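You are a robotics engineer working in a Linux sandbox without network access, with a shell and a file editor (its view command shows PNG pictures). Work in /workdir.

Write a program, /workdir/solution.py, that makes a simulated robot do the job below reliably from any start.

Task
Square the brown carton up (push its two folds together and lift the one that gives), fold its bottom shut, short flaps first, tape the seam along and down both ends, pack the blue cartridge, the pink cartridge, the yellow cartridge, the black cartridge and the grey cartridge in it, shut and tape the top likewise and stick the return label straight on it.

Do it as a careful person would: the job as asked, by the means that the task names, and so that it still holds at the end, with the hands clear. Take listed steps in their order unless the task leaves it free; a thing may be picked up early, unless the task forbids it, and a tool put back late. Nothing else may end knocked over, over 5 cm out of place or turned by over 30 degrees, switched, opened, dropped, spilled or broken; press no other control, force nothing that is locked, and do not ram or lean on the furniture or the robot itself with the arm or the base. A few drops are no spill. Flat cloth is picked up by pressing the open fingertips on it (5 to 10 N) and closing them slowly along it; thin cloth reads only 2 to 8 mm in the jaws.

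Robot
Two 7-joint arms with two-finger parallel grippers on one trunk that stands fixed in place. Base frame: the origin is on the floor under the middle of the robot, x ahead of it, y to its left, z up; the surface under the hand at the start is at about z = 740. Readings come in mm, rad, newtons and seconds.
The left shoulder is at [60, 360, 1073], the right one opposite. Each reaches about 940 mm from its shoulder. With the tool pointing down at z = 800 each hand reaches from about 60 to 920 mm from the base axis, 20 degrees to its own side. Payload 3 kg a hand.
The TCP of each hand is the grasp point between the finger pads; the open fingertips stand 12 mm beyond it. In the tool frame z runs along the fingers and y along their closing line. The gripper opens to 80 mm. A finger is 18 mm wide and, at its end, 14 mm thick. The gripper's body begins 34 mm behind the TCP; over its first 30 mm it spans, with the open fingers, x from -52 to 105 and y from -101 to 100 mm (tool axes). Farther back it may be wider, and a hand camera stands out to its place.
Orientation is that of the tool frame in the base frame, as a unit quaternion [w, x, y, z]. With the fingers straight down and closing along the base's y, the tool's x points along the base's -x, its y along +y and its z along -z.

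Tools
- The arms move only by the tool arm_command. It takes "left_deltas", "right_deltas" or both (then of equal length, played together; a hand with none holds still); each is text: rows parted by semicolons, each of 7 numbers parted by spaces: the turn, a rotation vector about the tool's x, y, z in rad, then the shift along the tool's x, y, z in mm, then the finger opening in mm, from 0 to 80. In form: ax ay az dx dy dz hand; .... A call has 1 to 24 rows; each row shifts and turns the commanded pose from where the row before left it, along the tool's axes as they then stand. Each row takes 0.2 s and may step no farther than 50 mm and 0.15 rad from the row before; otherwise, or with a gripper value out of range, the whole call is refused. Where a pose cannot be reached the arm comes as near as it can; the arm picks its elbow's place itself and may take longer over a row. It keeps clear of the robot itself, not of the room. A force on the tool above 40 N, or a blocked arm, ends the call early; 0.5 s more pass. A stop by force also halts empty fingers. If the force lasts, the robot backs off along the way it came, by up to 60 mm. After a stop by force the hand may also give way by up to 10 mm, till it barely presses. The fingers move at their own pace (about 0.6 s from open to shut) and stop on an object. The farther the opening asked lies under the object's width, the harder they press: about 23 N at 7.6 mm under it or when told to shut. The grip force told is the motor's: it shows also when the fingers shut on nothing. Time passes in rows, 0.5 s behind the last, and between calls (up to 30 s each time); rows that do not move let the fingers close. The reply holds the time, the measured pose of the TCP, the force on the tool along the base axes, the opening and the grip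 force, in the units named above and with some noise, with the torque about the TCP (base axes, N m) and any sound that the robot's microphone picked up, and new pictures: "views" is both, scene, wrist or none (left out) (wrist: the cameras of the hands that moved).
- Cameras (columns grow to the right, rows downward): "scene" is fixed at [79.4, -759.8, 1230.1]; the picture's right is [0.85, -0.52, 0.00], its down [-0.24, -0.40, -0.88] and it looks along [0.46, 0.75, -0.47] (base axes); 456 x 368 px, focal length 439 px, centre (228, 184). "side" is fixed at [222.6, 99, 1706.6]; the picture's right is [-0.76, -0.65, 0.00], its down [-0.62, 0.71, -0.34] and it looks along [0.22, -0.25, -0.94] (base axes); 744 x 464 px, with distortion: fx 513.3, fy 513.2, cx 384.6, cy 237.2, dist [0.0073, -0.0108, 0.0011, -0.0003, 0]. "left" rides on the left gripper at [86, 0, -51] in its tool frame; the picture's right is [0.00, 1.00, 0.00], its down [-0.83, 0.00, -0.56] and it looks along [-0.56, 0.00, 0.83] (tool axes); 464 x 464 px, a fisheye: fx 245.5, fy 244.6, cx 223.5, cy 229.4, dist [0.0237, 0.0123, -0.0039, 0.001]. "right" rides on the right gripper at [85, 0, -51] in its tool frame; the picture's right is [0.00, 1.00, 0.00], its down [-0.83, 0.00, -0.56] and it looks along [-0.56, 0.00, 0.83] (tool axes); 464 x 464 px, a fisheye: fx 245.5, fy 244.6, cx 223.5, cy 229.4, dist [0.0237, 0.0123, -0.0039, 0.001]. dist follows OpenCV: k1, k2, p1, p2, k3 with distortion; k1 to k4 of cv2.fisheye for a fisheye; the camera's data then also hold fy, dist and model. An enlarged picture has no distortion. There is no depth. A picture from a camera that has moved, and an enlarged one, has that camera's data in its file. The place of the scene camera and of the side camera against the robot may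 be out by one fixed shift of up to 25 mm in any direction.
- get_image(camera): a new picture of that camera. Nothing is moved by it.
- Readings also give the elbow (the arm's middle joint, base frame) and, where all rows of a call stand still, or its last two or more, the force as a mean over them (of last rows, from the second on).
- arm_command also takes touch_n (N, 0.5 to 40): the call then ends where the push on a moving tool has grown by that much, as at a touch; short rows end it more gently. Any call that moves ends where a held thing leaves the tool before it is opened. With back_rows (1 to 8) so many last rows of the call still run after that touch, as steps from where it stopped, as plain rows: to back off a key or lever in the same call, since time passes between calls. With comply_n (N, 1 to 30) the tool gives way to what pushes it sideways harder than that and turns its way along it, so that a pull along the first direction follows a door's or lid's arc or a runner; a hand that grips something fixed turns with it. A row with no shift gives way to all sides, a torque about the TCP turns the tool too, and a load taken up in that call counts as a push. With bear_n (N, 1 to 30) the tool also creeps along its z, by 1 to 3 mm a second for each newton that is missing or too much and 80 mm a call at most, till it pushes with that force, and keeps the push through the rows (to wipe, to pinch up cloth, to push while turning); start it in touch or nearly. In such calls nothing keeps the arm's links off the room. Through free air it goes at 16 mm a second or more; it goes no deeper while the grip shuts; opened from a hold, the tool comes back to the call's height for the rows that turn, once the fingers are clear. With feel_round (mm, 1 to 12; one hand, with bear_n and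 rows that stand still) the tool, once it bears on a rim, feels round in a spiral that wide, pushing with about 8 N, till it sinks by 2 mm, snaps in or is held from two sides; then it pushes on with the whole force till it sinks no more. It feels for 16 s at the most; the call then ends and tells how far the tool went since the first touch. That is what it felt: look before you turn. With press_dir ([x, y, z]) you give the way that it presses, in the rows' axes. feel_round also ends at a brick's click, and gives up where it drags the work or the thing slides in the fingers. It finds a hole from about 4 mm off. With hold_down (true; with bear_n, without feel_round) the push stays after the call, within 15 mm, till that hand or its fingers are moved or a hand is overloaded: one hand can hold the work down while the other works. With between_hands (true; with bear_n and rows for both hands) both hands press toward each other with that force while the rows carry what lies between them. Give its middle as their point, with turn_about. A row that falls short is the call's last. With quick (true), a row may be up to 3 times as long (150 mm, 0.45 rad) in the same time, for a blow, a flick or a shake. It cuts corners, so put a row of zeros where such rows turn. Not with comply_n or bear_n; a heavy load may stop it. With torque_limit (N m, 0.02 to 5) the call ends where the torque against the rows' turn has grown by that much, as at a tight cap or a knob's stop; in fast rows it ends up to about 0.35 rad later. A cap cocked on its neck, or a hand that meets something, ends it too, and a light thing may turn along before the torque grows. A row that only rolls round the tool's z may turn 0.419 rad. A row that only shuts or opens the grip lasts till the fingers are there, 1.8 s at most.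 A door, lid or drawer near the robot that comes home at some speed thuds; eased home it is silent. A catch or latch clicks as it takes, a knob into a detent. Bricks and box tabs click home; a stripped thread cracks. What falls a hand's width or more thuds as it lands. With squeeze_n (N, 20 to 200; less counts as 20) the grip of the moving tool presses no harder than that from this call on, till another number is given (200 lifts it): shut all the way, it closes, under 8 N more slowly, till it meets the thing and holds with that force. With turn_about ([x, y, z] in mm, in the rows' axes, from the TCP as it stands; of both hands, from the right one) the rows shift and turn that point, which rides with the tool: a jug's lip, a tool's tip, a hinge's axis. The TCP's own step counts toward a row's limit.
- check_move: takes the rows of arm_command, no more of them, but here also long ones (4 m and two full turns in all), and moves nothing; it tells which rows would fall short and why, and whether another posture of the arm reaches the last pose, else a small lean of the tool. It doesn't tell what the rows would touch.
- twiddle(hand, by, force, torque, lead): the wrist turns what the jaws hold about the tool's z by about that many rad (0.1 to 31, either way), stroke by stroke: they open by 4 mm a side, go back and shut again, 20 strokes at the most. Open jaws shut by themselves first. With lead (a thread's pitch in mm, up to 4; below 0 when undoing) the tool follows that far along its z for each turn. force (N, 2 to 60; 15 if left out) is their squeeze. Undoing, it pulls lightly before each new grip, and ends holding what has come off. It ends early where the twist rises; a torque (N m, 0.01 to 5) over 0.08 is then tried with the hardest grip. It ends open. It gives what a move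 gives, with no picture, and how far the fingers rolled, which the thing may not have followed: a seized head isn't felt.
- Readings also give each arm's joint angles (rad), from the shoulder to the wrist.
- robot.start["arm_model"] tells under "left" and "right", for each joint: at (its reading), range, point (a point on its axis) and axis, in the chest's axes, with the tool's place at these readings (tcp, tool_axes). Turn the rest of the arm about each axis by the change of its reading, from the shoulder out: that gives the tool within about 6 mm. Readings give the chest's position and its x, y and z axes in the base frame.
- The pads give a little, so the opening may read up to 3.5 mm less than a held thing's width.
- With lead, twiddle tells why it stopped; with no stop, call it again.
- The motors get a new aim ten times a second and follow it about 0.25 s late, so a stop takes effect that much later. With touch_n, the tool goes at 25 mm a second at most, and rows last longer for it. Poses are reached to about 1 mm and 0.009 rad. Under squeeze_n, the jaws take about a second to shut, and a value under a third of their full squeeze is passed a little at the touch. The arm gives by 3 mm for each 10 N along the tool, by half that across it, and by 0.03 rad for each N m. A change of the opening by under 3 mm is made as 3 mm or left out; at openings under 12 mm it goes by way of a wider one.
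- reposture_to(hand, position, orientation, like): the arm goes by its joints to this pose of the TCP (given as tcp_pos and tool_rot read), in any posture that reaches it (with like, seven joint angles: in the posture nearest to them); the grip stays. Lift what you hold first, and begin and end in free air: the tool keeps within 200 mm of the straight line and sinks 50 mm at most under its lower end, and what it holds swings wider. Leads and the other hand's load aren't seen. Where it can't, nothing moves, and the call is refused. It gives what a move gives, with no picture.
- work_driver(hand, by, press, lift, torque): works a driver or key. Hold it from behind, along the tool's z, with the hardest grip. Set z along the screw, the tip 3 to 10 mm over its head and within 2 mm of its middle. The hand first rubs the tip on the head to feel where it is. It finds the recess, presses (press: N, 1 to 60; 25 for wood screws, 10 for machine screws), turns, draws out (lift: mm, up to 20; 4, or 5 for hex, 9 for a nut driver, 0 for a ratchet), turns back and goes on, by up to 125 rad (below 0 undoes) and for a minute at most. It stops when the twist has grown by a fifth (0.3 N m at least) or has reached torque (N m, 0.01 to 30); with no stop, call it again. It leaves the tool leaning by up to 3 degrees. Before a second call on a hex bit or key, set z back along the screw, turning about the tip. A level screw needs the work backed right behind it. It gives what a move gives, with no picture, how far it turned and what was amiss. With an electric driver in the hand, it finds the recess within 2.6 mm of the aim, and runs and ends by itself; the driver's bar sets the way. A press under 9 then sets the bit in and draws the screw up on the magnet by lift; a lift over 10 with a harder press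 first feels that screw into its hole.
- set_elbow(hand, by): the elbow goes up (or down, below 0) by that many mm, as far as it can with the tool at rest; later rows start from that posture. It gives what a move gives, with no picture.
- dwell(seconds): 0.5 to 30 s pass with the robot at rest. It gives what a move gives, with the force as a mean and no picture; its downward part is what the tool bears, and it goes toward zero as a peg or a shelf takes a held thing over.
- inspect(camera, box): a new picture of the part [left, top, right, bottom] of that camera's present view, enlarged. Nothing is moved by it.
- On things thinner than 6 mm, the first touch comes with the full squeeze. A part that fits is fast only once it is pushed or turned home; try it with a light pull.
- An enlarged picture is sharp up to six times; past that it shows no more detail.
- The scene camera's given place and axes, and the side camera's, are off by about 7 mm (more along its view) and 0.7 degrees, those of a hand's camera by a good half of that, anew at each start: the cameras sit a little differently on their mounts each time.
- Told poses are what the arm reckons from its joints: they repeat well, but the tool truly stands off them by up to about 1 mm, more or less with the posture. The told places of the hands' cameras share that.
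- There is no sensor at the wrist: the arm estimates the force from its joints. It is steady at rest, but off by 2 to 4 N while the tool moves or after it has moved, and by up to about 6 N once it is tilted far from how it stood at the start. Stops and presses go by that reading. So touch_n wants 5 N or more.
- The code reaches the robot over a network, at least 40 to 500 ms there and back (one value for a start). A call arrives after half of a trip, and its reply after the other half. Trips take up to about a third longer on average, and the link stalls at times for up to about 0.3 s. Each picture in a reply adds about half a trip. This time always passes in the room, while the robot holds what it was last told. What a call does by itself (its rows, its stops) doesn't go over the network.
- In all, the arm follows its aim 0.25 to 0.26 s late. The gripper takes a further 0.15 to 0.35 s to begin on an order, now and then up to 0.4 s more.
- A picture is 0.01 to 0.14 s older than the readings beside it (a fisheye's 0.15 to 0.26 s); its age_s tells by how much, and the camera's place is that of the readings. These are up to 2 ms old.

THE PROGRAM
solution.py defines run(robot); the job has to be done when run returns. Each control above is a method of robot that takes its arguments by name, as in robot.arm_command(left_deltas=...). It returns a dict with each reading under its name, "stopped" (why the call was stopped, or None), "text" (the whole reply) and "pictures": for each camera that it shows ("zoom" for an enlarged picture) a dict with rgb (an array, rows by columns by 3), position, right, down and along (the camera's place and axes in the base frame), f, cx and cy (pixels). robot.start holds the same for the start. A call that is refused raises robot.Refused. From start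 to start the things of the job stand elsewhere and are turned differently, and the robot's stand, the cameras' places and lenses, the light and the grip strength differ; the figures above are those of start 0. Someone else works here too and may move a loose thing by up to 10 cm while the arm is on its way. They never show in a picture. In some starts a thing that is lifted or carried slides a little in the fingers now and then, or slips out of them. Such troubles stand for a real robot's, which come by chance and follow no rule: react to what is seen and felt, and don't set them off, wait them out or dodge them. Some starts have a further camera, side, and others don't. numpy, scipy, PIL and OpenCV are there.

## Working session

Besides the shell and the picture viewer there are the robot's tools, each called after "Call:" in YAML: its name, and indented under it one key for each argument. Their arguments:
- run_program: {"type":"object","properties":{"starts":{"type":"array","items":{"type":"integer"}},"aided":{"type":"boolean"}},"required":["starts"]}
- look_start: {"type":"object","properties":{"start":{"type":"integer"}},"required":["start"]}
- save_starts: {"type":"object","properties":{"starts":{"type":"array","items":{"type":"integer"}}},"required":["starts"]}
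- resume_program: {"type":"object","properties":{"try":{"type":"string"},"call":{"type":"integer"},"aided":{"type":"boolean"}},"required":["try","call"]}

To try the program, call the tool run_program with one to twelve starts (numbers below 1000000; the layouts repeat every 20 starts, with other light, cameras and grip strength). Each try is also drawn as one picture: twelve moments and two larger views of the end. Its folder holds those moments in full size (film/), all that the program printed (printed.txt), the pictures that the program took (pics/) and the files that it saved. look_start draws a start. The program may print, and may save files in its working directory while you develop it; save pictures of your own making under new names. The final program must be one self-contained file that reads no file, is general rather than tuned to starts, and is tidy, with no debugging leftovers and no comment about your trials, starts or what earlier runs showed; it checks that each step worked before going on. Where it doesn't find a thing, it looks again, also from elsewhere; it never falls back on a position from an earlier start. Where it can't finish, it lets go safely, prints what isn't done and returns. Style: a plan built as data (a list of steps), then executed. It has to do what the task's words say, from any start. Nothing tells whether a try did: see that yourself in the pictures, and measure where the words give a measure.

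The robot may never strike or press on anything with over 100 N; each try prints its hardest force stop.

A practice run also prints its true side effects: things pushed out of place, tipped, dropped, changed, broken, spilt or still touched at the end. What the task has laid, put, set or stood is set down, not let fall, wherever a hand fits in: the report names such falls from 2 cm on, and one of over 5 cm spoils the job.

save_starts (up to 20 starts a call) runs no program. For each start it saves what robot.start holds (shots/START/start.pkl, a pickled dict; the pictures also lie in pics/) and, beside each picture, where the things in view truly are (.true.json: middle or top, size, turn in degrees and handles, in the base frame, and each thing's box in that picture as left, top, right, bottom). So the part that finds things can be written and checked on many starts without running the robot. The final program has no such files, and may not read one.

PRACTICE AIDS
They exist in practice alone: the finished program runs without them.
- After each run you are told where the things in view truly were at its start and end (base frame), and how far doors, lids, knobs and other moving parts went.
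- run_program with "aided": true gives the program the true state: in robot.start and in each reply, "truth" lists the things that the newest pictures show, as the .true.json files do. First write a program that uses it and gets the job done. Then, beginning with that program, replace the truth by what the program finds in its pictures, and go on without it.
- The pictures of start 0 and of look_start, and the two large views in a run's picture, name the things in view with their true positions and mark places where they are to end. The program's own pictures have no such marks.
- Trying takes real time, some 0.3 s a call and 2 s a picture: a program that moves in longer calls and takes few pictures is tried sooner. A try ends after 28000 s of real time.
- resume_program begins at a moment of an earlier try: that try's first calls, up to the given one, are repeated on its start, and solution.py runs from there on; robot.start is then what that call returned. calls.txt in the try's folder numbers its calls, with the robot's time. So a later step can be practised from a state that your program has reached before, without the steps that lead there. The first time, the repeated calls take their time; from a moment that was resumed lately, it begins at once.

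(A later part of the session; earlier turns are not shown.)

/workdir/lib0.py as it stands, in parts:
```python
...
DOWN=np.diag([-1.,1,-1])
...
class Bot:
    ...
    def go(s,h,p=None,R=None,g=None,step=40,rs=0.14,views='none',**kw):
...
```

```bash
cd /workdir; ls -R runs/002_start0 | head -50; head -c 3000 runs/002_start0/printed.txt; cat runs/002_start0/calls.txt
```

```text
runs/002_start0:
calls.txt
film
film.png
pics
printed.txt
solution.py

runs/002_start0/film:
00_0s.png
01_0s.png
02_0s.png
03_3s.png
04_3s.png
05_3s.png
06_3s.png
07_3s.png
08_3s.png
09_4s.png
10_4s.png
11_4s.png

runs/002_start0/pics:
000_left.json
000_left.png
000_right.json
000_right.png
000_scene.json
000_scene.png
000_side.json
000_side.png
001_zoom.json
001_zoom.png
002_right.json
002_right.png
002_scene.json
002_scene.png
003_zoom.json
003_zoom.png
004_side.json
004_side.png
dict_keys(['stopped', 'text', 'time_s', 'left_tcp_pos', 'left_tool_rot', 'left_wrist_force', 'left_ft_torque', 'left_grip_width', 'left_finger_force', 'left_joint angles', 'left_elbow', 'right_tcp_pos', 'right_tool_rot', 'right_wrist_force', 'right_ft_torque', 'right_grip_width', 'right_finger_force', 'right_joint angles', 'right_elbow', 'chest position', 'chest axes', 'truth', 'pictures', 'arm_model'])
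brown carton
blue cartridge
brown carton inside
pink cartridge
yellow cartridge
black cartridge
grey cartridge
return label
label feeder
brown carton left top flap
brown carton front top flap
brown carton left wall
brown carton back top flap
brown carton back wall
brown carton right top flap
brown carton left bottom flap
2.10 times; it has an f, cx and cy of its own
{'position': array([  79.4, -759.8, 1230.1]), 'right': array([ 0.8526, -0.5226,  0.    ]), 'down': array([-0.2435, -0.3973, -0.8848]), 'along': array([ 0.4624,  0.7544, -0.466 ]), 'f': 923.8, 'cx': -23.5, 'cy': 281.8, 'age_s': 0.069, 'rgb': (368, 456, 3)}
right -> [ 480. -560. 1000.] at [479.4, -559.9, 1000.4] rot err [ 0.001 -0.003  0.002] F [-0.4, 2.9, 0.6] None
time_s: 2.9
left_tcp_pos: [625.3, 298.5, 1047.2]
left_tool_rot: [0.001, 0.0, 1.0, 0.0]
left_wrist_force: [-0.5, 1.5, -0.2]
left_ft_torque: [-0.03, 0.06, -0.06]
left_grip_width: 80.0
left_finger_force: 0.0
left_joint angles: [0.065, 0.084, 0.045, 2.026, -0.005, 1.03, 0.112]
left_elbow: [167.9, 348.9, 1381.0]
right_tcp_pos: [479.4, -559.9, 1000.4]
right_tool_rot: [-0.292, -0.001, 0.956, 0.001]
right_wrist_force: [-0.4, 2.9, 0.6]
right_ft_torque: [-0.34, 0.02, 0.22]
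right_grip_width: 80.0
right_finger_force: 0.1
right_joint angles: [-0.138, 0.175, -0.232, 2.009, -0.168, 1.522, -0.323]
right_elbow: [190.0, -397.0, 1369.9]
right joints allow a turn about the tool's z of: [2.443, -3.316]
chest position: [-0.1, 0.3, 1073.0]
chest axes: [[1.0, -0.0001, 0.0001], [0.0001, 1.0, -0.0002], [-0.0001, 0.0002, 1.0]]
{'name': 'brown carton', 'centre': [444.0, -182.0, 742.0], 'size': [220.0, 101.0, 4.0], 'yaw': -102.0, 'tilt': 0, 'foot_top_z': [740.0, 743.0]}
{'name': 'blue cartridge', 'centre': [345.0, 84.0, 764.0], 'size': [88.0, 24.0, 40.0], 'yaw': -92.0, 'tilt': 0, 'foot_top_z': [744.0, 784.0]}
{'name': 'brown carton inside', 'top': [400.0, -173.0, 818.0], 'size': [208.0, 138.0], 'yaw': -102.0}
{'name': 'pink cartridge', 'centre': [400.0, 80.0, 764.0], 'size': [88.0, 24.0, 40.0], 'yaw': -97.0, 'tilt': 0, 'foot_top_z': [744.0, 784.0]}
{'name': 'yellow cartridge', 'centre': [456.0, 77.0, 764.0], 'size': [88.0, 24.0, 40.0], 'yaw': -93.0, 'tilt': 0, 'foot_top_z': [744.0, 784.0]}
{'name': 'black cartridge', 'centre': [512.0, 73.0, 764.0], 'size': [88.0, 24.0, 40.0], 'yaw': -91.0, 'tilt': 0, 'foot_top_z': [744.0, 784.0]}
{'name': 'grey cartridge', 'centre': [568.0, 69.0, 764.0], 'size': [88.0, 24.0, 40.0], 'yaw': -96.0, 'tilt': 0, 'foot_top_z': [744.0, 784.0]}
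{'name': 'return label', 'centre': [496.0, 255.0, 815.0], 'size': [64.0, 100.0, 0.0], 1 0.2 s inspect
2 2.9 s arm_command
3 3.4 s inspect
4 3.7 s get_image
```

View /workdir/runs/002_start0/pics/001_zoom.png

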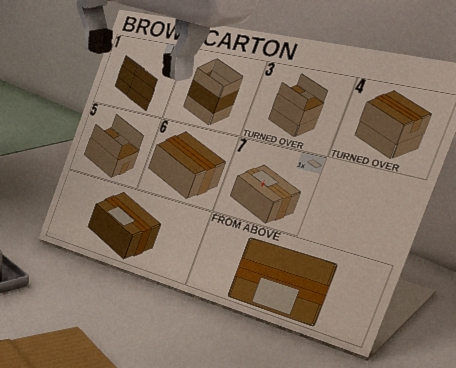

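View /workdir/runs/002_start0/pics/003_zoom.png

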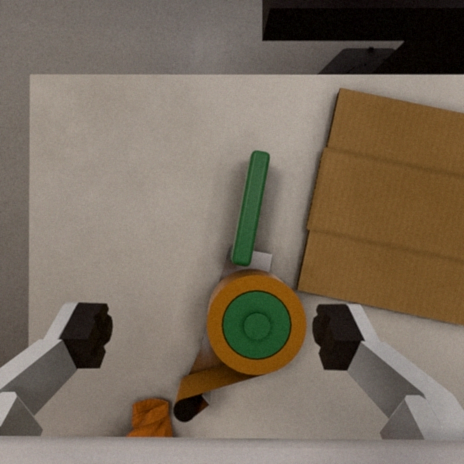

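View /workdir/runs/002_start0/film.png

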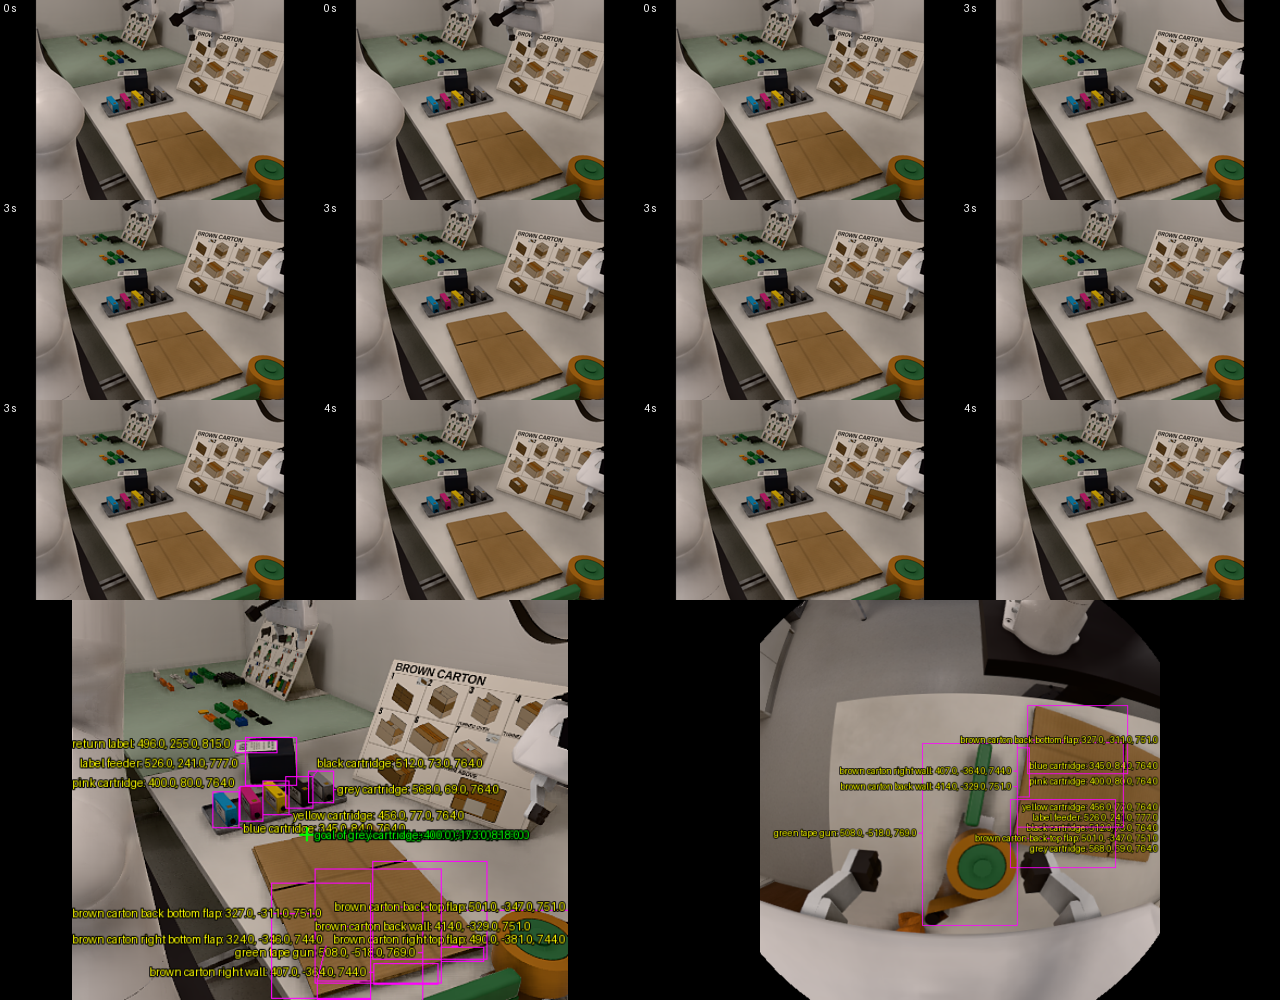

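```bash
cd /workdir; cat >> lib0.py <<'E'
CAM_P=np.array([85.,0,-51]); CAM_R=np.column_stack([[0,1,0],[-0.8264,0,-0.563],[-0.563,0,0.8264]])
def cam_pose(c,target,right):
    a=np.array(target,float)-c; a/=np.linalg.norm(a); r=np.array(right,float); r-=a*(r@a); r/=np.linalg.norm(r)
    Rc=np.column_stack([r,np.cross(a,r),a]); R=Rc@CAM_R.T
    R=Rot.from_matrix(R).as_matrix()
    return np.array(c,float)-R@CAM_P,R
def zoom(robot,cam,z,cx=223.5,cy=229.4):
    h=232/z
    return robot.inspect(camera=cam,box=[int(cx-h),int(cy-h),int(cx+h),int(cy+h)])
E
cat > exp1.py <<'E'
def run(robot):
    b=Bot(robot)
    def shot(h,c,t,r,z):
        b.go(h,*cam_pose(np.array(c,float),t,r)); zoom(robot,h,z)
    b.go('right',[480,-560,1000])
    robot.inspect(camera='scene',box=[265,55,365,135])
    robot.inspect(camera='scene',box=[356,70,456,150])
    robot.inspect(camera='scene',box=[330,140,430,220])
    shot('right',[510,-520,1150],[510,-520,740],[0,1,0],2.3)
    shot('right',[620,-560,1000],[620,-560,740],[0,1,0],4)
    shot('right',[600,-420,960],[620,-560,760],[1,0,0],4)
    shot('right',[500,-370,960],[500,-520,760],[1,0,0],2.5)
    b.go('right',[480,-560,1050],DOWN)
    shot('right',[600,-700,960],[620,-560,760],[-1,0,0],4)
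    shot('right',[500,-700,960],[500,-520,760],[-1,0,0],2.5)
    b.go('right',[480,-560,1050],DOWN)
    shot('right',[720,-590,1000],[620,-560,760],[0,1,0],4)
    shot('left',[496,255,1050],[496,255,815],[0,1,0],3)
    shot('left',[350,310,930],[496,255,810],[0.4,0.9,0],3)
    shot('left',[440,120,970],[496,255,810],[-0.9,0.4,0],3)
E
cat lib0.py exp1.py > solution.py
cat > mont.py <<'E'
import sys,cv2,numpy as np
def mont(files,out,cols=3,w=None,label=True):
    ims=[cv2.imread(f) for f in files]
    H=max(i.shape[0] for i in ims); W=max(i.shape[1] for i in ims)
    if w: H=int(H*w/W); W0=W; W=w
    cells=[]
    for f,i in zip(files,ims):
        if w: 
            s=min(W/i.shape[1],H/i.shape[0]); i=cv2.resize(i,None,fx=s,fy=s,interpolation=cv2.INTER_AREA if s<1 else cv2.INTER_CUBIC)
        c=np.zeros((H,W,3),np.uint8); i=i[:H,:W]; c[:i.shape[0],:i.shape[1]]=i
        if label: cv2.putText(c,f.split('/')[-1][:-4],(3,14),0,0.45,(0,255,255),1)
        cells.append(c)
    while len(cells)%cols: cells.append(np.zeros((H,W,3),np.uint8))
    cv2.imwrite(out,np.vstack([np.hstack(cells[i:i+cols]) for i in range(0,len(cells),cols)]))
if __name__=='__main__':
    mont(sys.argv[4:],sys.argv[1],int(sys.argv[2]),int(sys.argv[3]) or None)
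E
```

```text
(no output)
```

Call:
run_program:
  starts: [0]

```text
start 0: the program ran to its end; ended at 40 s after 26 calls; force stops 0; side effects: none; picture: runs/003_start0/film.png
truly, at the start (base frame, mm): brown carton middle [444.0, -182.0, 742.0], turned -102.0 degrees; blue cartridge middle [345.0, 84.0, 764.0], turned -92.0 degrees; brown carton inside top [400.0, -173.0, 818.0], turned -102.0 degrees; pink cartridge middle [400.0, 80.0, 764.0], turned -97.0 degrees; yellow cartridge middle [456.0, 77.0, 764.0], turned -93.0 degrees; black cartridge middle [512.0, 73.0, 764.0], turned -91.0 degrees; grey cartridge middle [568.0, 69.0, 764.0], turned -96.0 degrees; return label middle [496.0, 255.0, 815.0], turned -115.0 degrees; label feeder middle [526.0, 241.0, 777.0], turned -115.0 degrees; brown carton left top flap middle [534.0, -165.0, 748.0], turned to 0.0 degrees (shut 90.0, open 0.0); brown carton front top flap middle [531.0, -200.0, 742.0], turned to 0.0 degrees (shut 90.0, open 0.0); brown carton left wall middle [451.0, -148.0, 748.0], turned to 2.0 degrees (shut 90.0, open 0.0); brown carton back top flap middle [501.0, -347.0, 751.0], turned to 0.0 degrees (shut 90.0, open 0.0); brown carton back wall middle [414.0, -329.0, 751.0], turned to 178.0 degrees (shut 90.0, open 0.0); brown carton right top flap middle [490.0, -381.0, 744.0], turned to -0.0 degrees (shut 90.0, open 0.0); brown carton left bottom flap middle [368.0, -131.0, 748.0], turned to 0.0 degrees (shut 90.0, open 0.0)
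truly, at the end (base frame, mm): brown carton middle [444.0, -182.0, 742.0], turned -102.0 degrees; blue cartridge middle [345.0, 84.0, 764.0], turned -92.0 degrees; brown carton inside top [400.0, -173.0, 818.0], turned -102.0 degrees; pink cartridge middle [400.0, 80.0, 764.0], turned -97.0 degrees; yellow cartridge middle [456.0, 77.0, 764.0], turned -93.0 degrees; black cartridge middle [512.0, 73.0, 764.0], turned -91.0 degrees; grey cartridge middle [568.0, 69.0, 764.0], turned -96.0 degrees; return label middle [496.0, 255.0, 815.0], turned -115.0 degrees; label feeder middle [526.0, 241.0, 777.0], turned -115.0 degrees; green tape gun middle [508.0, -518.0, 769.0], turned -10.0 degrees; orange t-shirt middle [775.0, -666.0, 768.0], its own corners (two of the hem, then the upper outer ends) [[838.0, -684.0, 742.0], [809.0, -597.0, 742.0], [779.0, -570.0, 741.0], [819.0, -748.0, 741.0]], the middle of its top edge [675.0, -645.0, 742.0], 20% lying open; cartridge tray middle [456.0, 77.0, 747.0], turned -94.0 degrees; brown carton right top flap middle [490.0, -381.0, 744.0], turned to -0.0 degrees (shut 90.0, open 0.0); brown carton back top flap middle [501.0, -347.0, 751.0], turned to 0.0 degrees (shut 90.0, open 0.0); brown carton right wall middle [407.0, -364.0, 744.0], turned to 2.0 degrees (shut 90.0, open 0.0); brown carton left bottom flap middle [368.0, -131.0, 748.0], turned to 0.0 degrees (shut 90.0, open 0.0)
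truly, parts that move: brown carton left top flap turns from 90 (shut) to 0 (open) degrees: 0 at the start, 0 to 0 on the way, 0 at the end; brown carton front top flap turns from 90 (shut) to 0 (open) degrees: 0 at the start, 0 to 0 on the way, 0 at the end; brown carton left wall turns from 90 (shut) to 0 (open) degrees: 2 at the start, 2 to 2 on the way, 2 at the end; brown carton back top flap turns from 90 (shut) to 0 (open) degrees: 0 at the start, 0 to 0 on the way, 0 at the end; brown carton back wall turns from 90 (shut) to 0 (open) degrees: 178 at the start, 178 to 178 on the way, 178 at the end; brown carton right top flap turns from 90 (shut) to 0 (open) degrees: -0 at the start, -0 to -0 on the way, -0 at the end; brown carton left bottom flap turns from 90 (shut) to 0 (open) degrees: 0 at the start, 0 to 0 on the way, 0 at the end; brown carton right wall turns from 90 (shut) to 0 (open) degrees: 2 at the start, 2 to 2 on the way, 2 at the end
right -> [ 480. -560. 1000.] at [479.3, -560.2, 1000.0] rot err [0.004 0.    0.002] F [-0.1, 0.7, 0.0] None
right -> [ 551.5 -520.  1060. ] at [550.7, -519.8, 1060.3] rot err [-0.003  0.003  0.003] F [0.8, -0.8, 0.0] None
right -> [ 661.5 -560.   910. ] at [661.5, -558.8, 910.1] rot err [-0.003  0.003  0.003] F [0.7, 0.5, -0.7] None
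right -> [ 607.3 -505.5  910.3] at [608.0, -504.7, 910.3] rot err [-0.002 -0.001 -0.005] F [0.7, 0.5, -0.1] None
right -> [ 500.  -457.2  912.9] at [499.4, -456.9, 912.3] rot err [0.003 0.005 0.001] F [0.2, 0.2, -0.2] None
right -> [ 480. -560. 1050.] at [480.0, -559.4, 1049.4] rot err [0. 0. 0.] F [0.5, -0.5, 0.1] None
right -> [ 607.3 -614.5  910.3] at [608.1, -613.6, 909.6] rot err [ 0.002 -0.004 -0.   ] F [0.4, -0.2, -0.1] None
right -> [ 500.  -608.9  920.9] at [500.8, -608.5, 920.3] rot err [-0.004 -0.     0.005] F [0.6, 0.3, -0.3] None
right -> [ 480. -560. 1050.] at [480.8, -559.5, 1049.1] rot err [-0.002  0.006 -0.004] F [1.8, -0.9, -1.0] None
right -> [ 723.9 -579.7  901.5] at [664.3, -574.5, 937.2] rot err [-0.033  0.249 -0.004] F [1.1, 0.0, -0.6] None
left -> [537.5 255.  960. ] at [537.0, 253.8, 960.3] rot err [ 0.001 -0.001  0.002] F [-0.1, 1.4, 1.5] None
left -> [439.9 274.6 908. ] at [440.0, 274.0, 908.0] rot err [ 0.     0.003 -0.007] F [-0.9, -0.1, -0.4] None
left -> [475.7 204.1 931.6] at [476.0, 203.2, 932.1] rot err [0.001 0.001 0.001] F [-0.8, 0.8, 0.2] None
```

```bash
cd /workdir; ls runs/003_start0/pics/*zoom.png; python3 mont.py v/m.png 3 0 $(ls runs/003_start0/pics/*zoom.png | head -3) $(ls runs/003_start0/pics/*zoom.png | tail -3);  python3 mont.py v/m2.png 3 600 $(ls runs/003_start0/pics/*zoom.png | sed -n '4,9p')
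```

```text
runs/003_start0/pics/002_zoom.png
runs/003_start0/pics/003_zoom.png
runs/003_start0/pics/004_zoom.png
runs/003_start0/pics/007_zoom.png
runs/003_start0/pics/009_zoom.png
runs/003_start0/pics/012_zoom.png
runs/003_start0/pics/014_zoom.png
runs/003_start0/pics/018_zoom.png
runs/003_start0/pics/021_zoom.png
runs/003_start0/pics/025_zoom.png
runs/003_start0/pics/027_zoom.png
runs/003_start0/pics/029_zoom.png
runs/003_start0/pics/032_zoom.png
```

View /workdir/v/m.png

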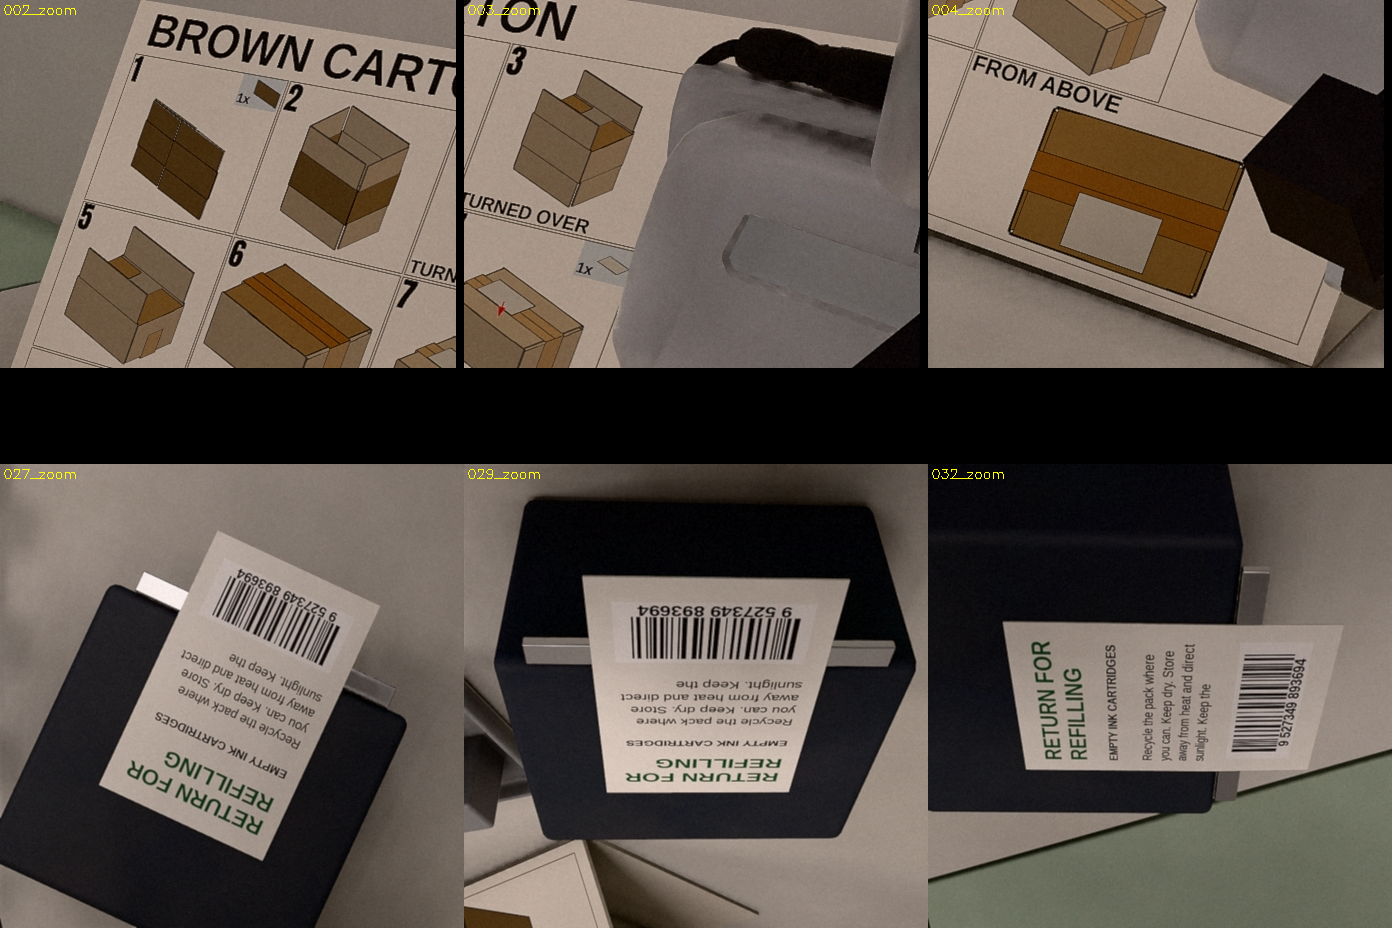

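View /workdir/v/m2.png

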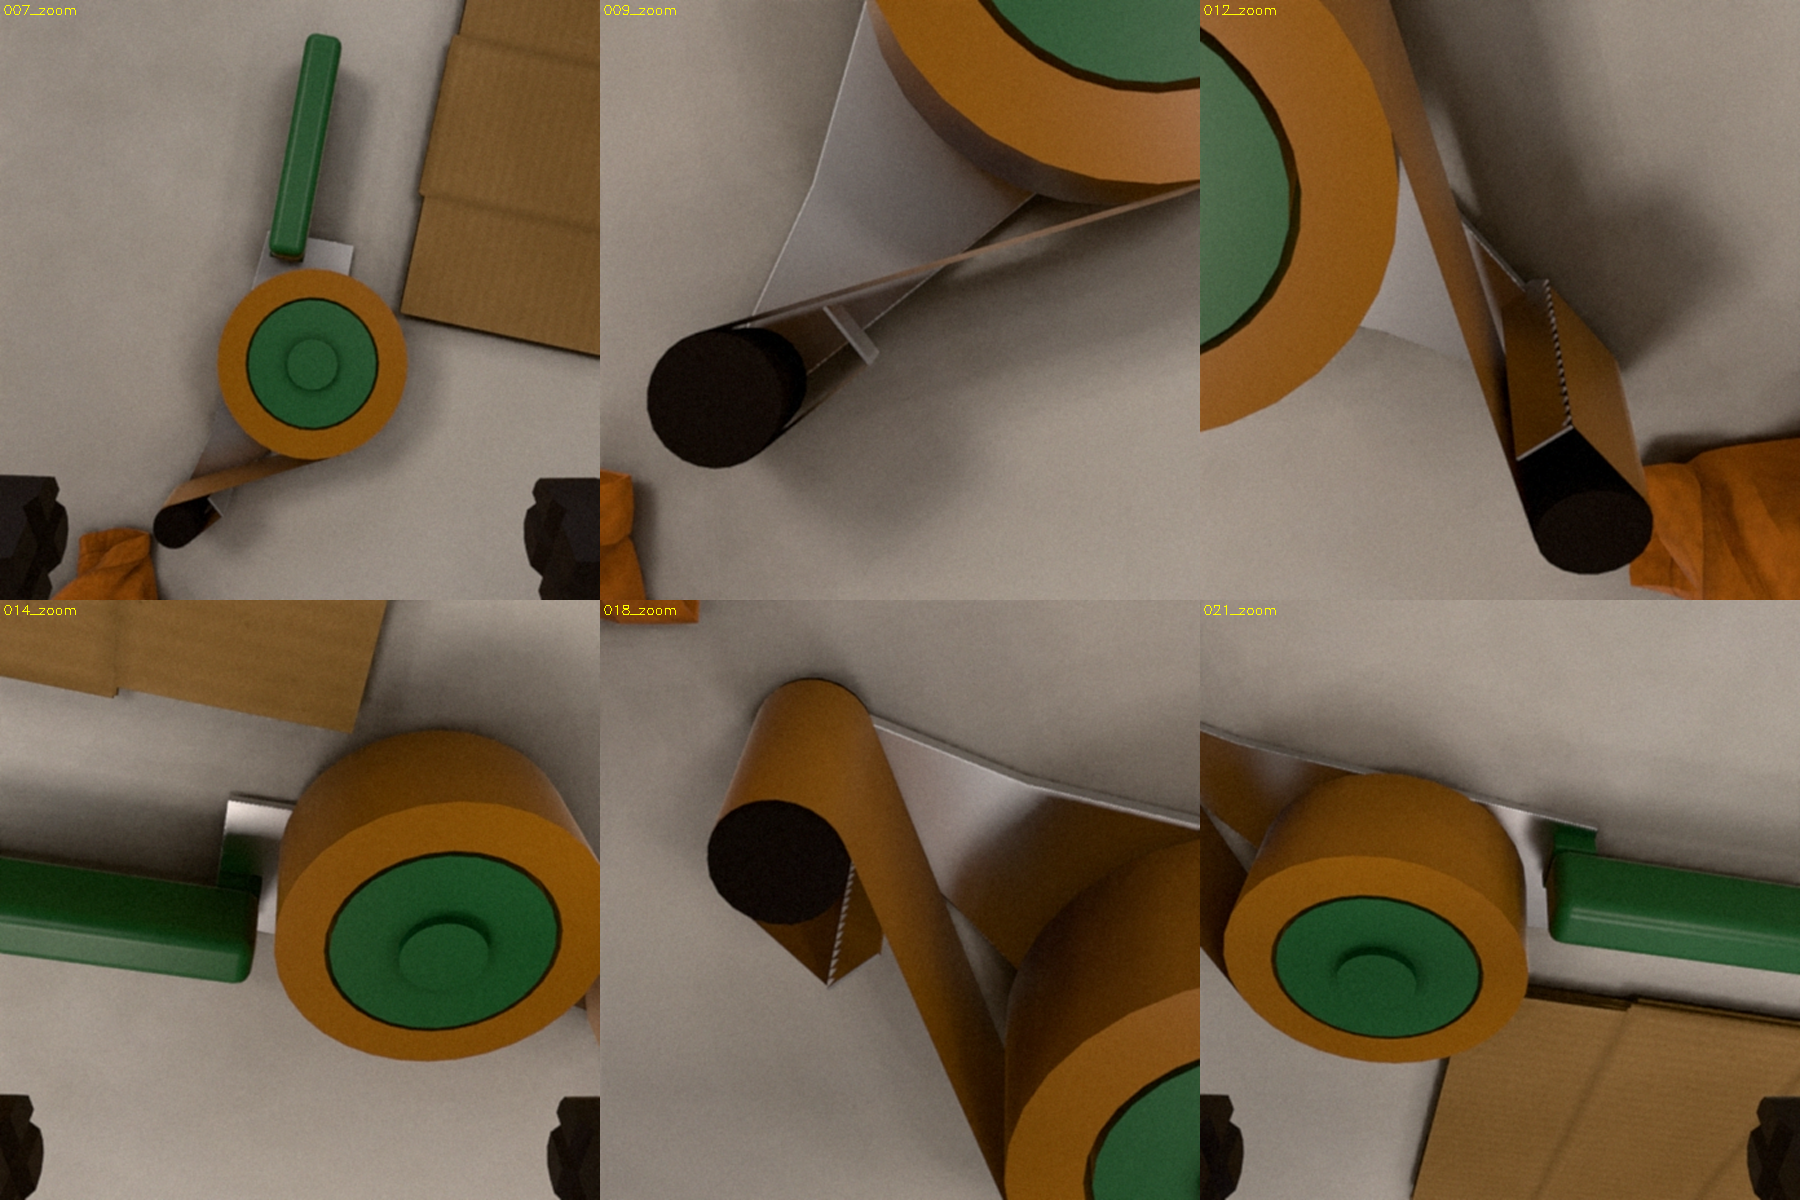

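```bash
cd /workdir; cat > tri.py <<'E'
import json,numpy as np,cv2
def load(p):
    c=json.load(open(p+'.json')); return {k:(np.array(v) if isinstance(v,list) else v) for k,v in c.items()}
def ray(c,u,v):
    x=(u-c['cx'])/c['f']; y=(v-c['cy'])/c.get('fy',c['f'])
    if c.get('model')=='fisheye':
        x,y=cv2.fisheye.undistortPoints(np.array([[[x,y]]],float),np.eye(3),np.array(c['dist'],float))[0,0]
    d=x*c['right']+y*c['down']+c['along']; return d/np.linalg.norm(d)
def onz(c,u,v,z):
    d=ray(c,u,v); return c['position']+d*(z-c['position'][2])/d[2]
def tri(obs):
    A=np.zeros((3,3));b=np.zeros(3)
    for c,u,v in obs:
        d=ray(c,u,v);P=np.eye(3)-np.outer(d,d);A+=P;b+=P@c['position']
    p=np.linalg.solve(A,b)
    return p,[round(float(np.linalg.norm(np.cross(p-c['position'],ray(c,u,v)))),1) for c,u,v in obs]
def proj(c,P):
    d=np.atleast_2d(P)-c['position']; x=d@c['right'];y=d@c['down'];z=d@c['along']
    if c.get('model')=='fisheye':
        r=np.hypot(x,y);t=np.arctan2(r,z);k=c['dist'];td=t*(1+k[0]*t**2+k[1]*t**4+k[2]*t**6+k[3]*t**8);s=td/np.maximum(r,1e-9)
        return np.c_[c['cx']+c['f']*x*s,c['cy']+c['fy']*y*s]
    return np.c_[c['cx']+c['f']*x/z,c['cy']+c.get('fy',c['f'])*y/z]
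E
python3 - <<'E'
import sys; sys.path.insert(0,'/workdir')
from tri import *
np.set_printoptions(precision=1,suppress=True)
D='runs/003_start0/pics/'
C={k:load(D+k+'_zoom') for k in ['007','009','012','014','018','021','027','029','032']}
off={'007':(0,0),'009':(600,0),'012':(1200,0),'014':(0,600),'018':(600,600),'021':(1200,600)}
def o(k,u,v): return (C[k],(u-off[k][0])*464/600,(v-off[k][1])*464/600)
print('roller top',*tri([o('007',174,527),o('009',717,398),o('012',1595,525),o('018',779,861)]))
print('hub top',*tri([o('007',312,364),o('014',445,958),o('021',1377,980)]))
print('blade tip top',*tri([o('009',873,361),o('012',1572,428),o('018',829,987)]))
print('blade root top',*tri([o('009',828,308),o('012',1519,460)]))
print('roller r',onz(*o('009',647,398),796)-onz(*o('009',787,398),796))
for n,(u,v,z) in dict(h1=(307,35,784),h2=(341,40,784),h3=(270,250,784),h4=(304,256,784),rl=(218,364,794),rr=(408,364,794),rt=(312,269,794),rb=(312,459,794),gl=(247,364,796),gr=(378,364,796),p1=(353,245,742),p2=(268,231,742)).items(): print(n,onz(*o('007',u,v),z))
for n,(u,v,z) in dict(p3=(812,187,742),p4=(752,315,742),p5=(1035,196,742),p6=(806,373,742)).items(): print(n,onz(*o('009',u,v),z))
print('handle front end top',*tri([o('007',287,251),o('014',243,965),o('021',1563,925)]))
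off={'027':(0,464),'029':(464,464),'032':(928,464)}
def o(k,u,v): return (C[k],(u-off[k][0]),(v-off[k][1]))
print('label',*tri([o('027',217,531),o('029',582,575),o('032',1343,625)]))
print('label',*tri([o('027',380,605),o('029',850,579),o('032',1308,769)]))
print('label',*tri([o('027',263,861),o('029',789,792),o('032',1026,769)]))
print('label',*tri([o('027',99,785),o('029',607,792),o('032',1003,622)]))
print('lip',*tri([o('027',143,572),o('029',523,638),o('032',1269,568)]))
print('lip',*tri([o('027',396,688),o('029',894,642),o('032',1236,800)]))
E
python3 -c "import mujoco" ; python3 -V
```

```text
roller top [ 637.1 -590.5  788.8] [1.8, 0.9, 1.1, 1.5]
hub top [ 543.9 -514.8  793.9] [0.8, 0.6, 0.5]
blade tip top [ 631.1 -564.2  790.3] [1.4, 0.3, 1.1]
blade root top [ 621.3 -571.5  790.9] [0.7, 0.7]
roller r [  0.1 -23.3   0. ]
h1 [ 359.6 -517.2  784. ]
h2 [ 362.4 -498.   784. ]
h3 [ 480.6 -537.6  784. ]
h4 [ 483.9 -518.5  784. ]
rl [ 543.9 -565.5  794. ]
rr [ 543.6 -461.4  794. ]
rt [ 491.7 -514.1  794. ]
rb [ 595.8 -513.8  794. ]
gl [ 543.6 -549.4  796. ]
gr [ 543.5 -478.1  796. ]
p1 [ 474.1 -487.6  742. ]
p2 [ 465.5 -541.   742. ]
p3 [ 595.5 -578.   742. ]
p4 [ 622.5 -590.5  742. ]
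p5 [ 597.3 -531.   742. ]
p6 [ 634.7 -579.1  742. ]
handle front end top [ 480.6 -528.9  781.1] [0.9, 0.6, 0.6]
label [438.3 249.6 811.8] [0.9, 1.3, 1.2]
label [463.7 305.4 812.1] [1.0, 1.2, 1.4]
label [551.7 265.2 812.3] [0.6, 1.1, 1.1]
label [525.6 209.2 812.3] [0.6, 1.4, 1.0]
lip [452.2 224.2 809.9] [0.9, 1.6, 1.1]
lip [492.  311.3 811. ] [0.6, 0.5, 0.7]
Python 3.13.15
```

```bash
cd /workdir
cat > lib0.py <<'E'
import numpy as np, cv2, json
from scipy.spatial.transform import Rotation as Rot
np.set_printoptions(precision=1,suppress=True,linewidth=200)
D2R=np.pi/180
Z=np.array([0,0,1.])
def quat_R(q): return Rot.from_quat([q[1],q[2],q[3],q[0]]).as_matrix()
def Rax(ax,a): return Rot.from_rotvec(np.asarray(ax,float)/np.linalg.norm(ax)*a*D2R).as_matrix()
DOWN=np.diag([-1.,1,-1])
def unit(v): v=np.asarray(v,float); return v/np.linalg.norm(v)
def frame(z,y=None,x=None):
    z=unit(z)
    if y is None: y=np.cross(z,x)
    y=np.asarray(y,float); y=unit(y-z*(y@z))
    return np.column_stack([np.cross(y,z),y,z])
HANDS=('left','right')
class Bot:
    def __init__(s,robot):
        s.r=robot; s.last=robot.start; s.cmd={}; s.grip={}; s.verbose=True
        for h in HANDS:
            s.cmd[h]=s.pose(h); s.grip[h]=80. if s.last[h+'_grip_width']>79 else 0.
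    def pose(s,h): return np.array(s.last[h+'_tcp_pos'],float),quat_R(s.last[h+'_tool_rot'])
    def F(s,h): return np.array(s.last[h+'_wrist_force'])
    def T(s,h): return np.array(s.last[h+'_ft_torque'])
    def path(s,ways,step=40,rs=0.14,views='none',hold=0,**kw):
        """ways: {hand:[(p,R,g),...]} equal lengths"""
        cur={h:(*s.cmd[h],s.grip[h]) for h in ways}; rows={h:[] for h in ways}; poses={h:[] for h in ways}
        for k in range(len(next(iter(ways.values())))):
            nxt={}; n=1
            for h in ways:
                w=list(ways[h][k])+[None]*3
                nxt[h]=tuple(cur[h][i] if w[i] is None else np.array(w[i],float) for i in range(3))
                rv=Rot.from_matrix(cur[h][1].T@nxt[h][1]).as_rotvec()
                n=int(max(n,np.ceil(np.linalg.norm(nxt[h][0]-cur[h][0])/step),np.ceil(np.linalg.norm(rv)/rs)))
            for h in ways:
                p0,Rc,_=cur[h]; p,R,g=nxt[h]; rv=Rot.from_matrix(Rc.T@R).as_rotvec()
                for i in range(n):
                    rows[h].append(' '.join('%.5f'%v for v in [*rv/n,*(Rc.T@(p-p0)/n),g])); Rc=Rc@Rot.from_rotvec(rv/n).as_matrix()
            cur=nxt
        for h in ways: rows[h]+=['0 0 0 0 0 0 %.1f'%cur[h][2]]*hold
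        n=len(rows[h])
        for i in range(0,n,24):
            s.last=s.r.arm_command(**{h+'_deltas':';'.join(rows[h][i:i+24]) for h in ways},views=views if i+24>=n else 'none',**kw)
            if s.last['stopped']: break
        for h in ways:
            s.grip[h]=float(cur[h][2]); p,R=s.pose(h)
            e=p-cur[h][0]; er=Rot.from_matrix(R@cur[h][1].T).as_rotvec()/D2R
            off=np.linalg.norm(e)>12 or np.linalg.norm(er)>6
            s.cmd[h]=(p,R) if s.last['stopped'] or off or 'bear_n' in kw else cur[h][:2]
            if s.verbose or off or s.last['stopped']: print(h[0],p,'e',e,'er',er,'F',s.F(h),'T',np.round(s.T(h),2).tolist(),'g',s.last[h+'_grip_width'],s.last['stopped'] or '')
        return s.last
    def go(s,h,p=None,R=None,g=None,**kw): return s.path({h:[(p,R,g)]},**kw)
    def by(s,h,d,**kw): return s.go(h,s.cmd[h][0]+np.array(d,float),**kw)
    def truth(s,cam='side'):
        r=s.r.get_image(camera=cam); s.things={t['name'].replace('brown carton ',''):t for t in r['truth']}
        c=s.things.get('brown carton',{})
        print('  T',r['time_s'],c.get('centre'),c.get('yaw'),c.get('tilt'),{''.join(w[:2] if i==0 else w[0] for i,w in enumerate(n.split())):t['now'] for n,t in s.things.items() if 'now' in t})
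        return s.things
CAM_P=np.array([85.,0,-51]); CAM_R=np.column_stack([[0,1,0],[-0.8264,0,-0.563],[-0.563,0,0.8264]])
def cam_pose(c,target,right):
    a=np.array(target,float)-c; a/=np.linalg.norm(a); r=np.array(right,float); r-=a*(r@a); r/=np.linalg.norm(r)
    Rc=np.column_stack([r,np.cross(a,r),a]); R=Rc@CAM_R.T
    R=Rot.from_matrix(R).as_matrix()
    return np.array(c,float)-R@CAM_P,R
def zoom(robot,cam,z,cx=223.5,cy=229.4):
    h=232/z
    return robot.inspect(camera=cam,box=[int(cx-h),int(cy-h),int(cx+h),int(cy+h)])
E
cat > exp2.py <<'E'
def run(robot):
    b=Bot(robot)
    O=np.array([444,-182,740.]); a=-102*D2R; u=np.array([np.cos(a),np.sin(a),0]); w=np.cross(Z,u)
    RL=frame(-Z,x=-u); RR=frame(-Z,x=u)
    P=lambda uu,z,ww=0:O+u*uu+w*ww+Z*z
    b.path({'left':[(P(-128,120),RL,50)],'right':[(P(280,120),RR,50)]})
    b.path({'left':[(P(-128,14),)],'right':[(P(280,14),)]},step=20,views='scene')
    b.go('left',P(-119,14),step=3)
    b.go('right',P(272,14),step=3)
    b.truth()
    for th in [5,10,15,20,30,40]:
        b.go('right',P(110+9+150*np.cos(th*D2R)-(2 if th<12 else 0),max(14,3+150*np.sin(th*D2R)-2)),step=3,hold=3)
        print('   FL',b.F('left'))
        b.truth('scene')
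    b.by('right',u*45,step=5,hold=3); b.truth('scene')
E
cat lib0.py exp2.py > solution.py
```

```text
(no output)
```

Call:
run_program:
  starts: [0]
  aided: true

```text
start 0: the program crashed; ended at 8 s after 5 calls; force stops 0; side effects: none; picture: runs/004_start0/film.png
truly, at the start (base frame, mm): brown carton middle [444.0, -182.0, 742.0], turned -102.0 degrees; blue cartridge middle [345.0, 84.0, 764.0], turned -92.0 degrees; brown carton inside top [400.0, -173.0, 818.0], turned -102.0 degrees; pink cartridge middle [400.0, 80.0, 764.0], turned -97.0 degrees; yellow cartridge middle [456.0, 77.0, 764.0], turned -93.0 degrees; black cartridge middle [512.0, 73.0, 764.0], turned -91.0 degrees; grey cartridge middle [568.0, 69.0, 764.0], turned -96.0 degrees; return label middle [496.0, 255.0, 815.0], turned -115.0 degrees; label feeder middle [526.0, 241.0, 777.0], turned -115.0 degrees; brown carton left top flap middle [534.0, -165.0, 748.0], turned to 0.0 degrees (shut 90.0, open 0.0); brown carton front top flap middle [531.0, -200.0, 742.0], turned to 0.0 degrees (shut 90.0, open 0.0); brown carton left wall middle [451.0, -148.0, 748.0], turned to 2.0 degrees (shut 90.0, open 0.0); brown carton back top flap middle [501.0, -347.0, 751.0], turned to 0.0 degrees (shut 90.0, open 0.0); brown carton back wall middle [414.0, -329.0, 751.0], turned to 178.0 degrees (shut 90.0, open 0.0); brown carton right top flap middle [490.0, -381.0, 744.0], turned to -0.0 degrees (shut 90.0, open 0.0); brown carton left bottom flap middle [368.0, -131.0, 748.0], turned to 0.0 degrees (shut 90.0, open 0.0)
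truly, at the end (base frame, mm): brown carton middle [444.0, -182.0, 742.0], turned -102.0 degrees; blue cartridge middle [345.0, 84.0, 764.0], turned -92.0 degrees; brown carton inside top [400.0, -173.0, 818.0], turned -102.0 degrees; pink cartridge middle [400.0, 80.0, 764.0], turned -97.0 degrees; yellow cartridge middle [456.0, 77.0, 764.0], turned -93.0 degrees; black cartridge middle [512.0, 73.0, 764.0], turned -91.0 degrees; grey cartridge middle [568.0, 69.0, 764.0], turned -96.0 degrees; return label middle [496.0, 255.0, 815.0], turned -115.0 degrees; brown carton left wall middle [451.0, -148.0, 748.0], turned to 2.0 degrees (shut 90.0, open 0.0); brown carton right wall middle [407.0, -364.0, 744.0], turned to 2.0 degrees (shut 90.0, open 0.0); brown carton left top flap middle [534.0, -165.0, 748.0], turned to 0.0 degrees (shut 90.0, open 0.0); brown carton left bottom flap middle [368.0, -131.0, 748.0], turned to 0.0 degrees (shut 90.0, open 0.0); brown carton right bottom flap middle [324.0, -346.0, 744.0], turned to -0.0 degrees (shut 90.0, open 0.0); brown carton back wall middle [414.0, -329.0, 751.0], turned to 178.0 degrees (shut 90.0, open 0.0); brown carton right top flap middle [490.0, -381.0, 744.0], turned to -0.0 degrees (shut 90.0, open 0.0); cartridge tray middle [456.0, 77.0, 747.0], turned -94.0 degrees
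truly, parts that move: brown carton left top flap turns from 90 (shut) to 0 (open) degrees: 0 at the start, 0 to 0 on the way, 0 at the end; brown carton front top flap turns from 90 (shut) to 0 (open) degrees: 0 at the start, 0 to 0 on the way, 0 at the end; brown carton left wall turns from 90 (shut) to 0 (open) degrees: 2 at the start, 2 to 2 on the way, 2 at the end; brown carton back top flap turns from 90 (shut) to 0 (open) degrees: 0 at the start, 0 to 0 on the way, 0 at the end; brown carton back wall turns from 90 (shut) to 0 (open) degrees: 178 at the start, 178 to 178 on the way, 178 at the end; brown carton right top flap turns from 90 (shut) to 0 (open) degrees: -0 at the start, -0 to -0 on the way, -0 at the end; brown carton left bottom flap turns from 90 (shut) to 0 (open) degrees: 0 at the start, 0 to 0 on the way, 0 at the end; brown carton right wall turns from 90 (shut) to 0 (open) degrees: 2 at the start, 2 to 2 on the way, 2 at the end
l [471.  -57.1 860.5] e [ 0.4 -0.3  0.5] er [ 0.1 -0.1 -0. ] F [1.2 2.2 1.4] T [-0.2, 0.26, -0.03] g 49.9 
r [ 385.6 -455.9  860.5] e [-0.2 -0.   0.5] er [0.  0.  0.3] F [ 1.4  1.  -0.4] T [-0.26, 0.19, 0.01] g 49.9 
l [470.8 -57.1 753.8] e [ 0.2 -0.3 -0.2] er [ 0.1 -0.1 -0. ] F [0.4 0.9 0.8] T [-0.01, 0.17, 0.26] g 49.9 
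r [ 386.2 -455.6  755. ] e [0.4 0.3 1. ] er [-0.2  0.   0.1] F [0.9 1.4 0.3] T [-0.16, 0.12, -0.04] g 49.9 
l [468.6 -65.4 753.7] e [-0.1  0.2 -0.3] er [ 0.1 -0.1 -0. ] F [1.5 1.  0. ] T [-0.02, 0.5, -0.03] g 49.9 
r [ 387.5 -447.8  754.7] e [0.1 0.3 0.7] er [-0.2  0.   0.1] F [0.8 0.  0.4] T [-0.11, -0.11, -0.11] g 49.9 
Traceback (most recent call last):
  File "solution.py", line 76, in run
    b.truth()
    ~~~~~~~^^
  File "solution.py", line 56, in truth
    print('  T',r['time_s'],c.get('centre'),c.get('yaw'),c.get('tilt'),{''.join(w[:2] if i==0 else w[0] for i,w in enumerate(n.split())):t['now'] for n,t in s.things.items() if 'now' in t})
                ~^^^^^^^^^^
KeyError: 'time_s'
```

```bash
cd /workdir; sed -i "s/print('  T',r\['time_s'\],/print('  T',/" lib0.py; sed -i "s/'F',s.F(h),'T',np.round(s.T(h),2).tolist(),/'F',s.F(h),*(['T',np.round(s.T(h),2).tolist()] if s.verbose==2 else []),/; s/'er',er,/*(['er',er] if np.abs(er).max()>0.8 else []),/" lib0.py; cat lib0.py exp2.py > solution.py
```

```text
(no output)
```

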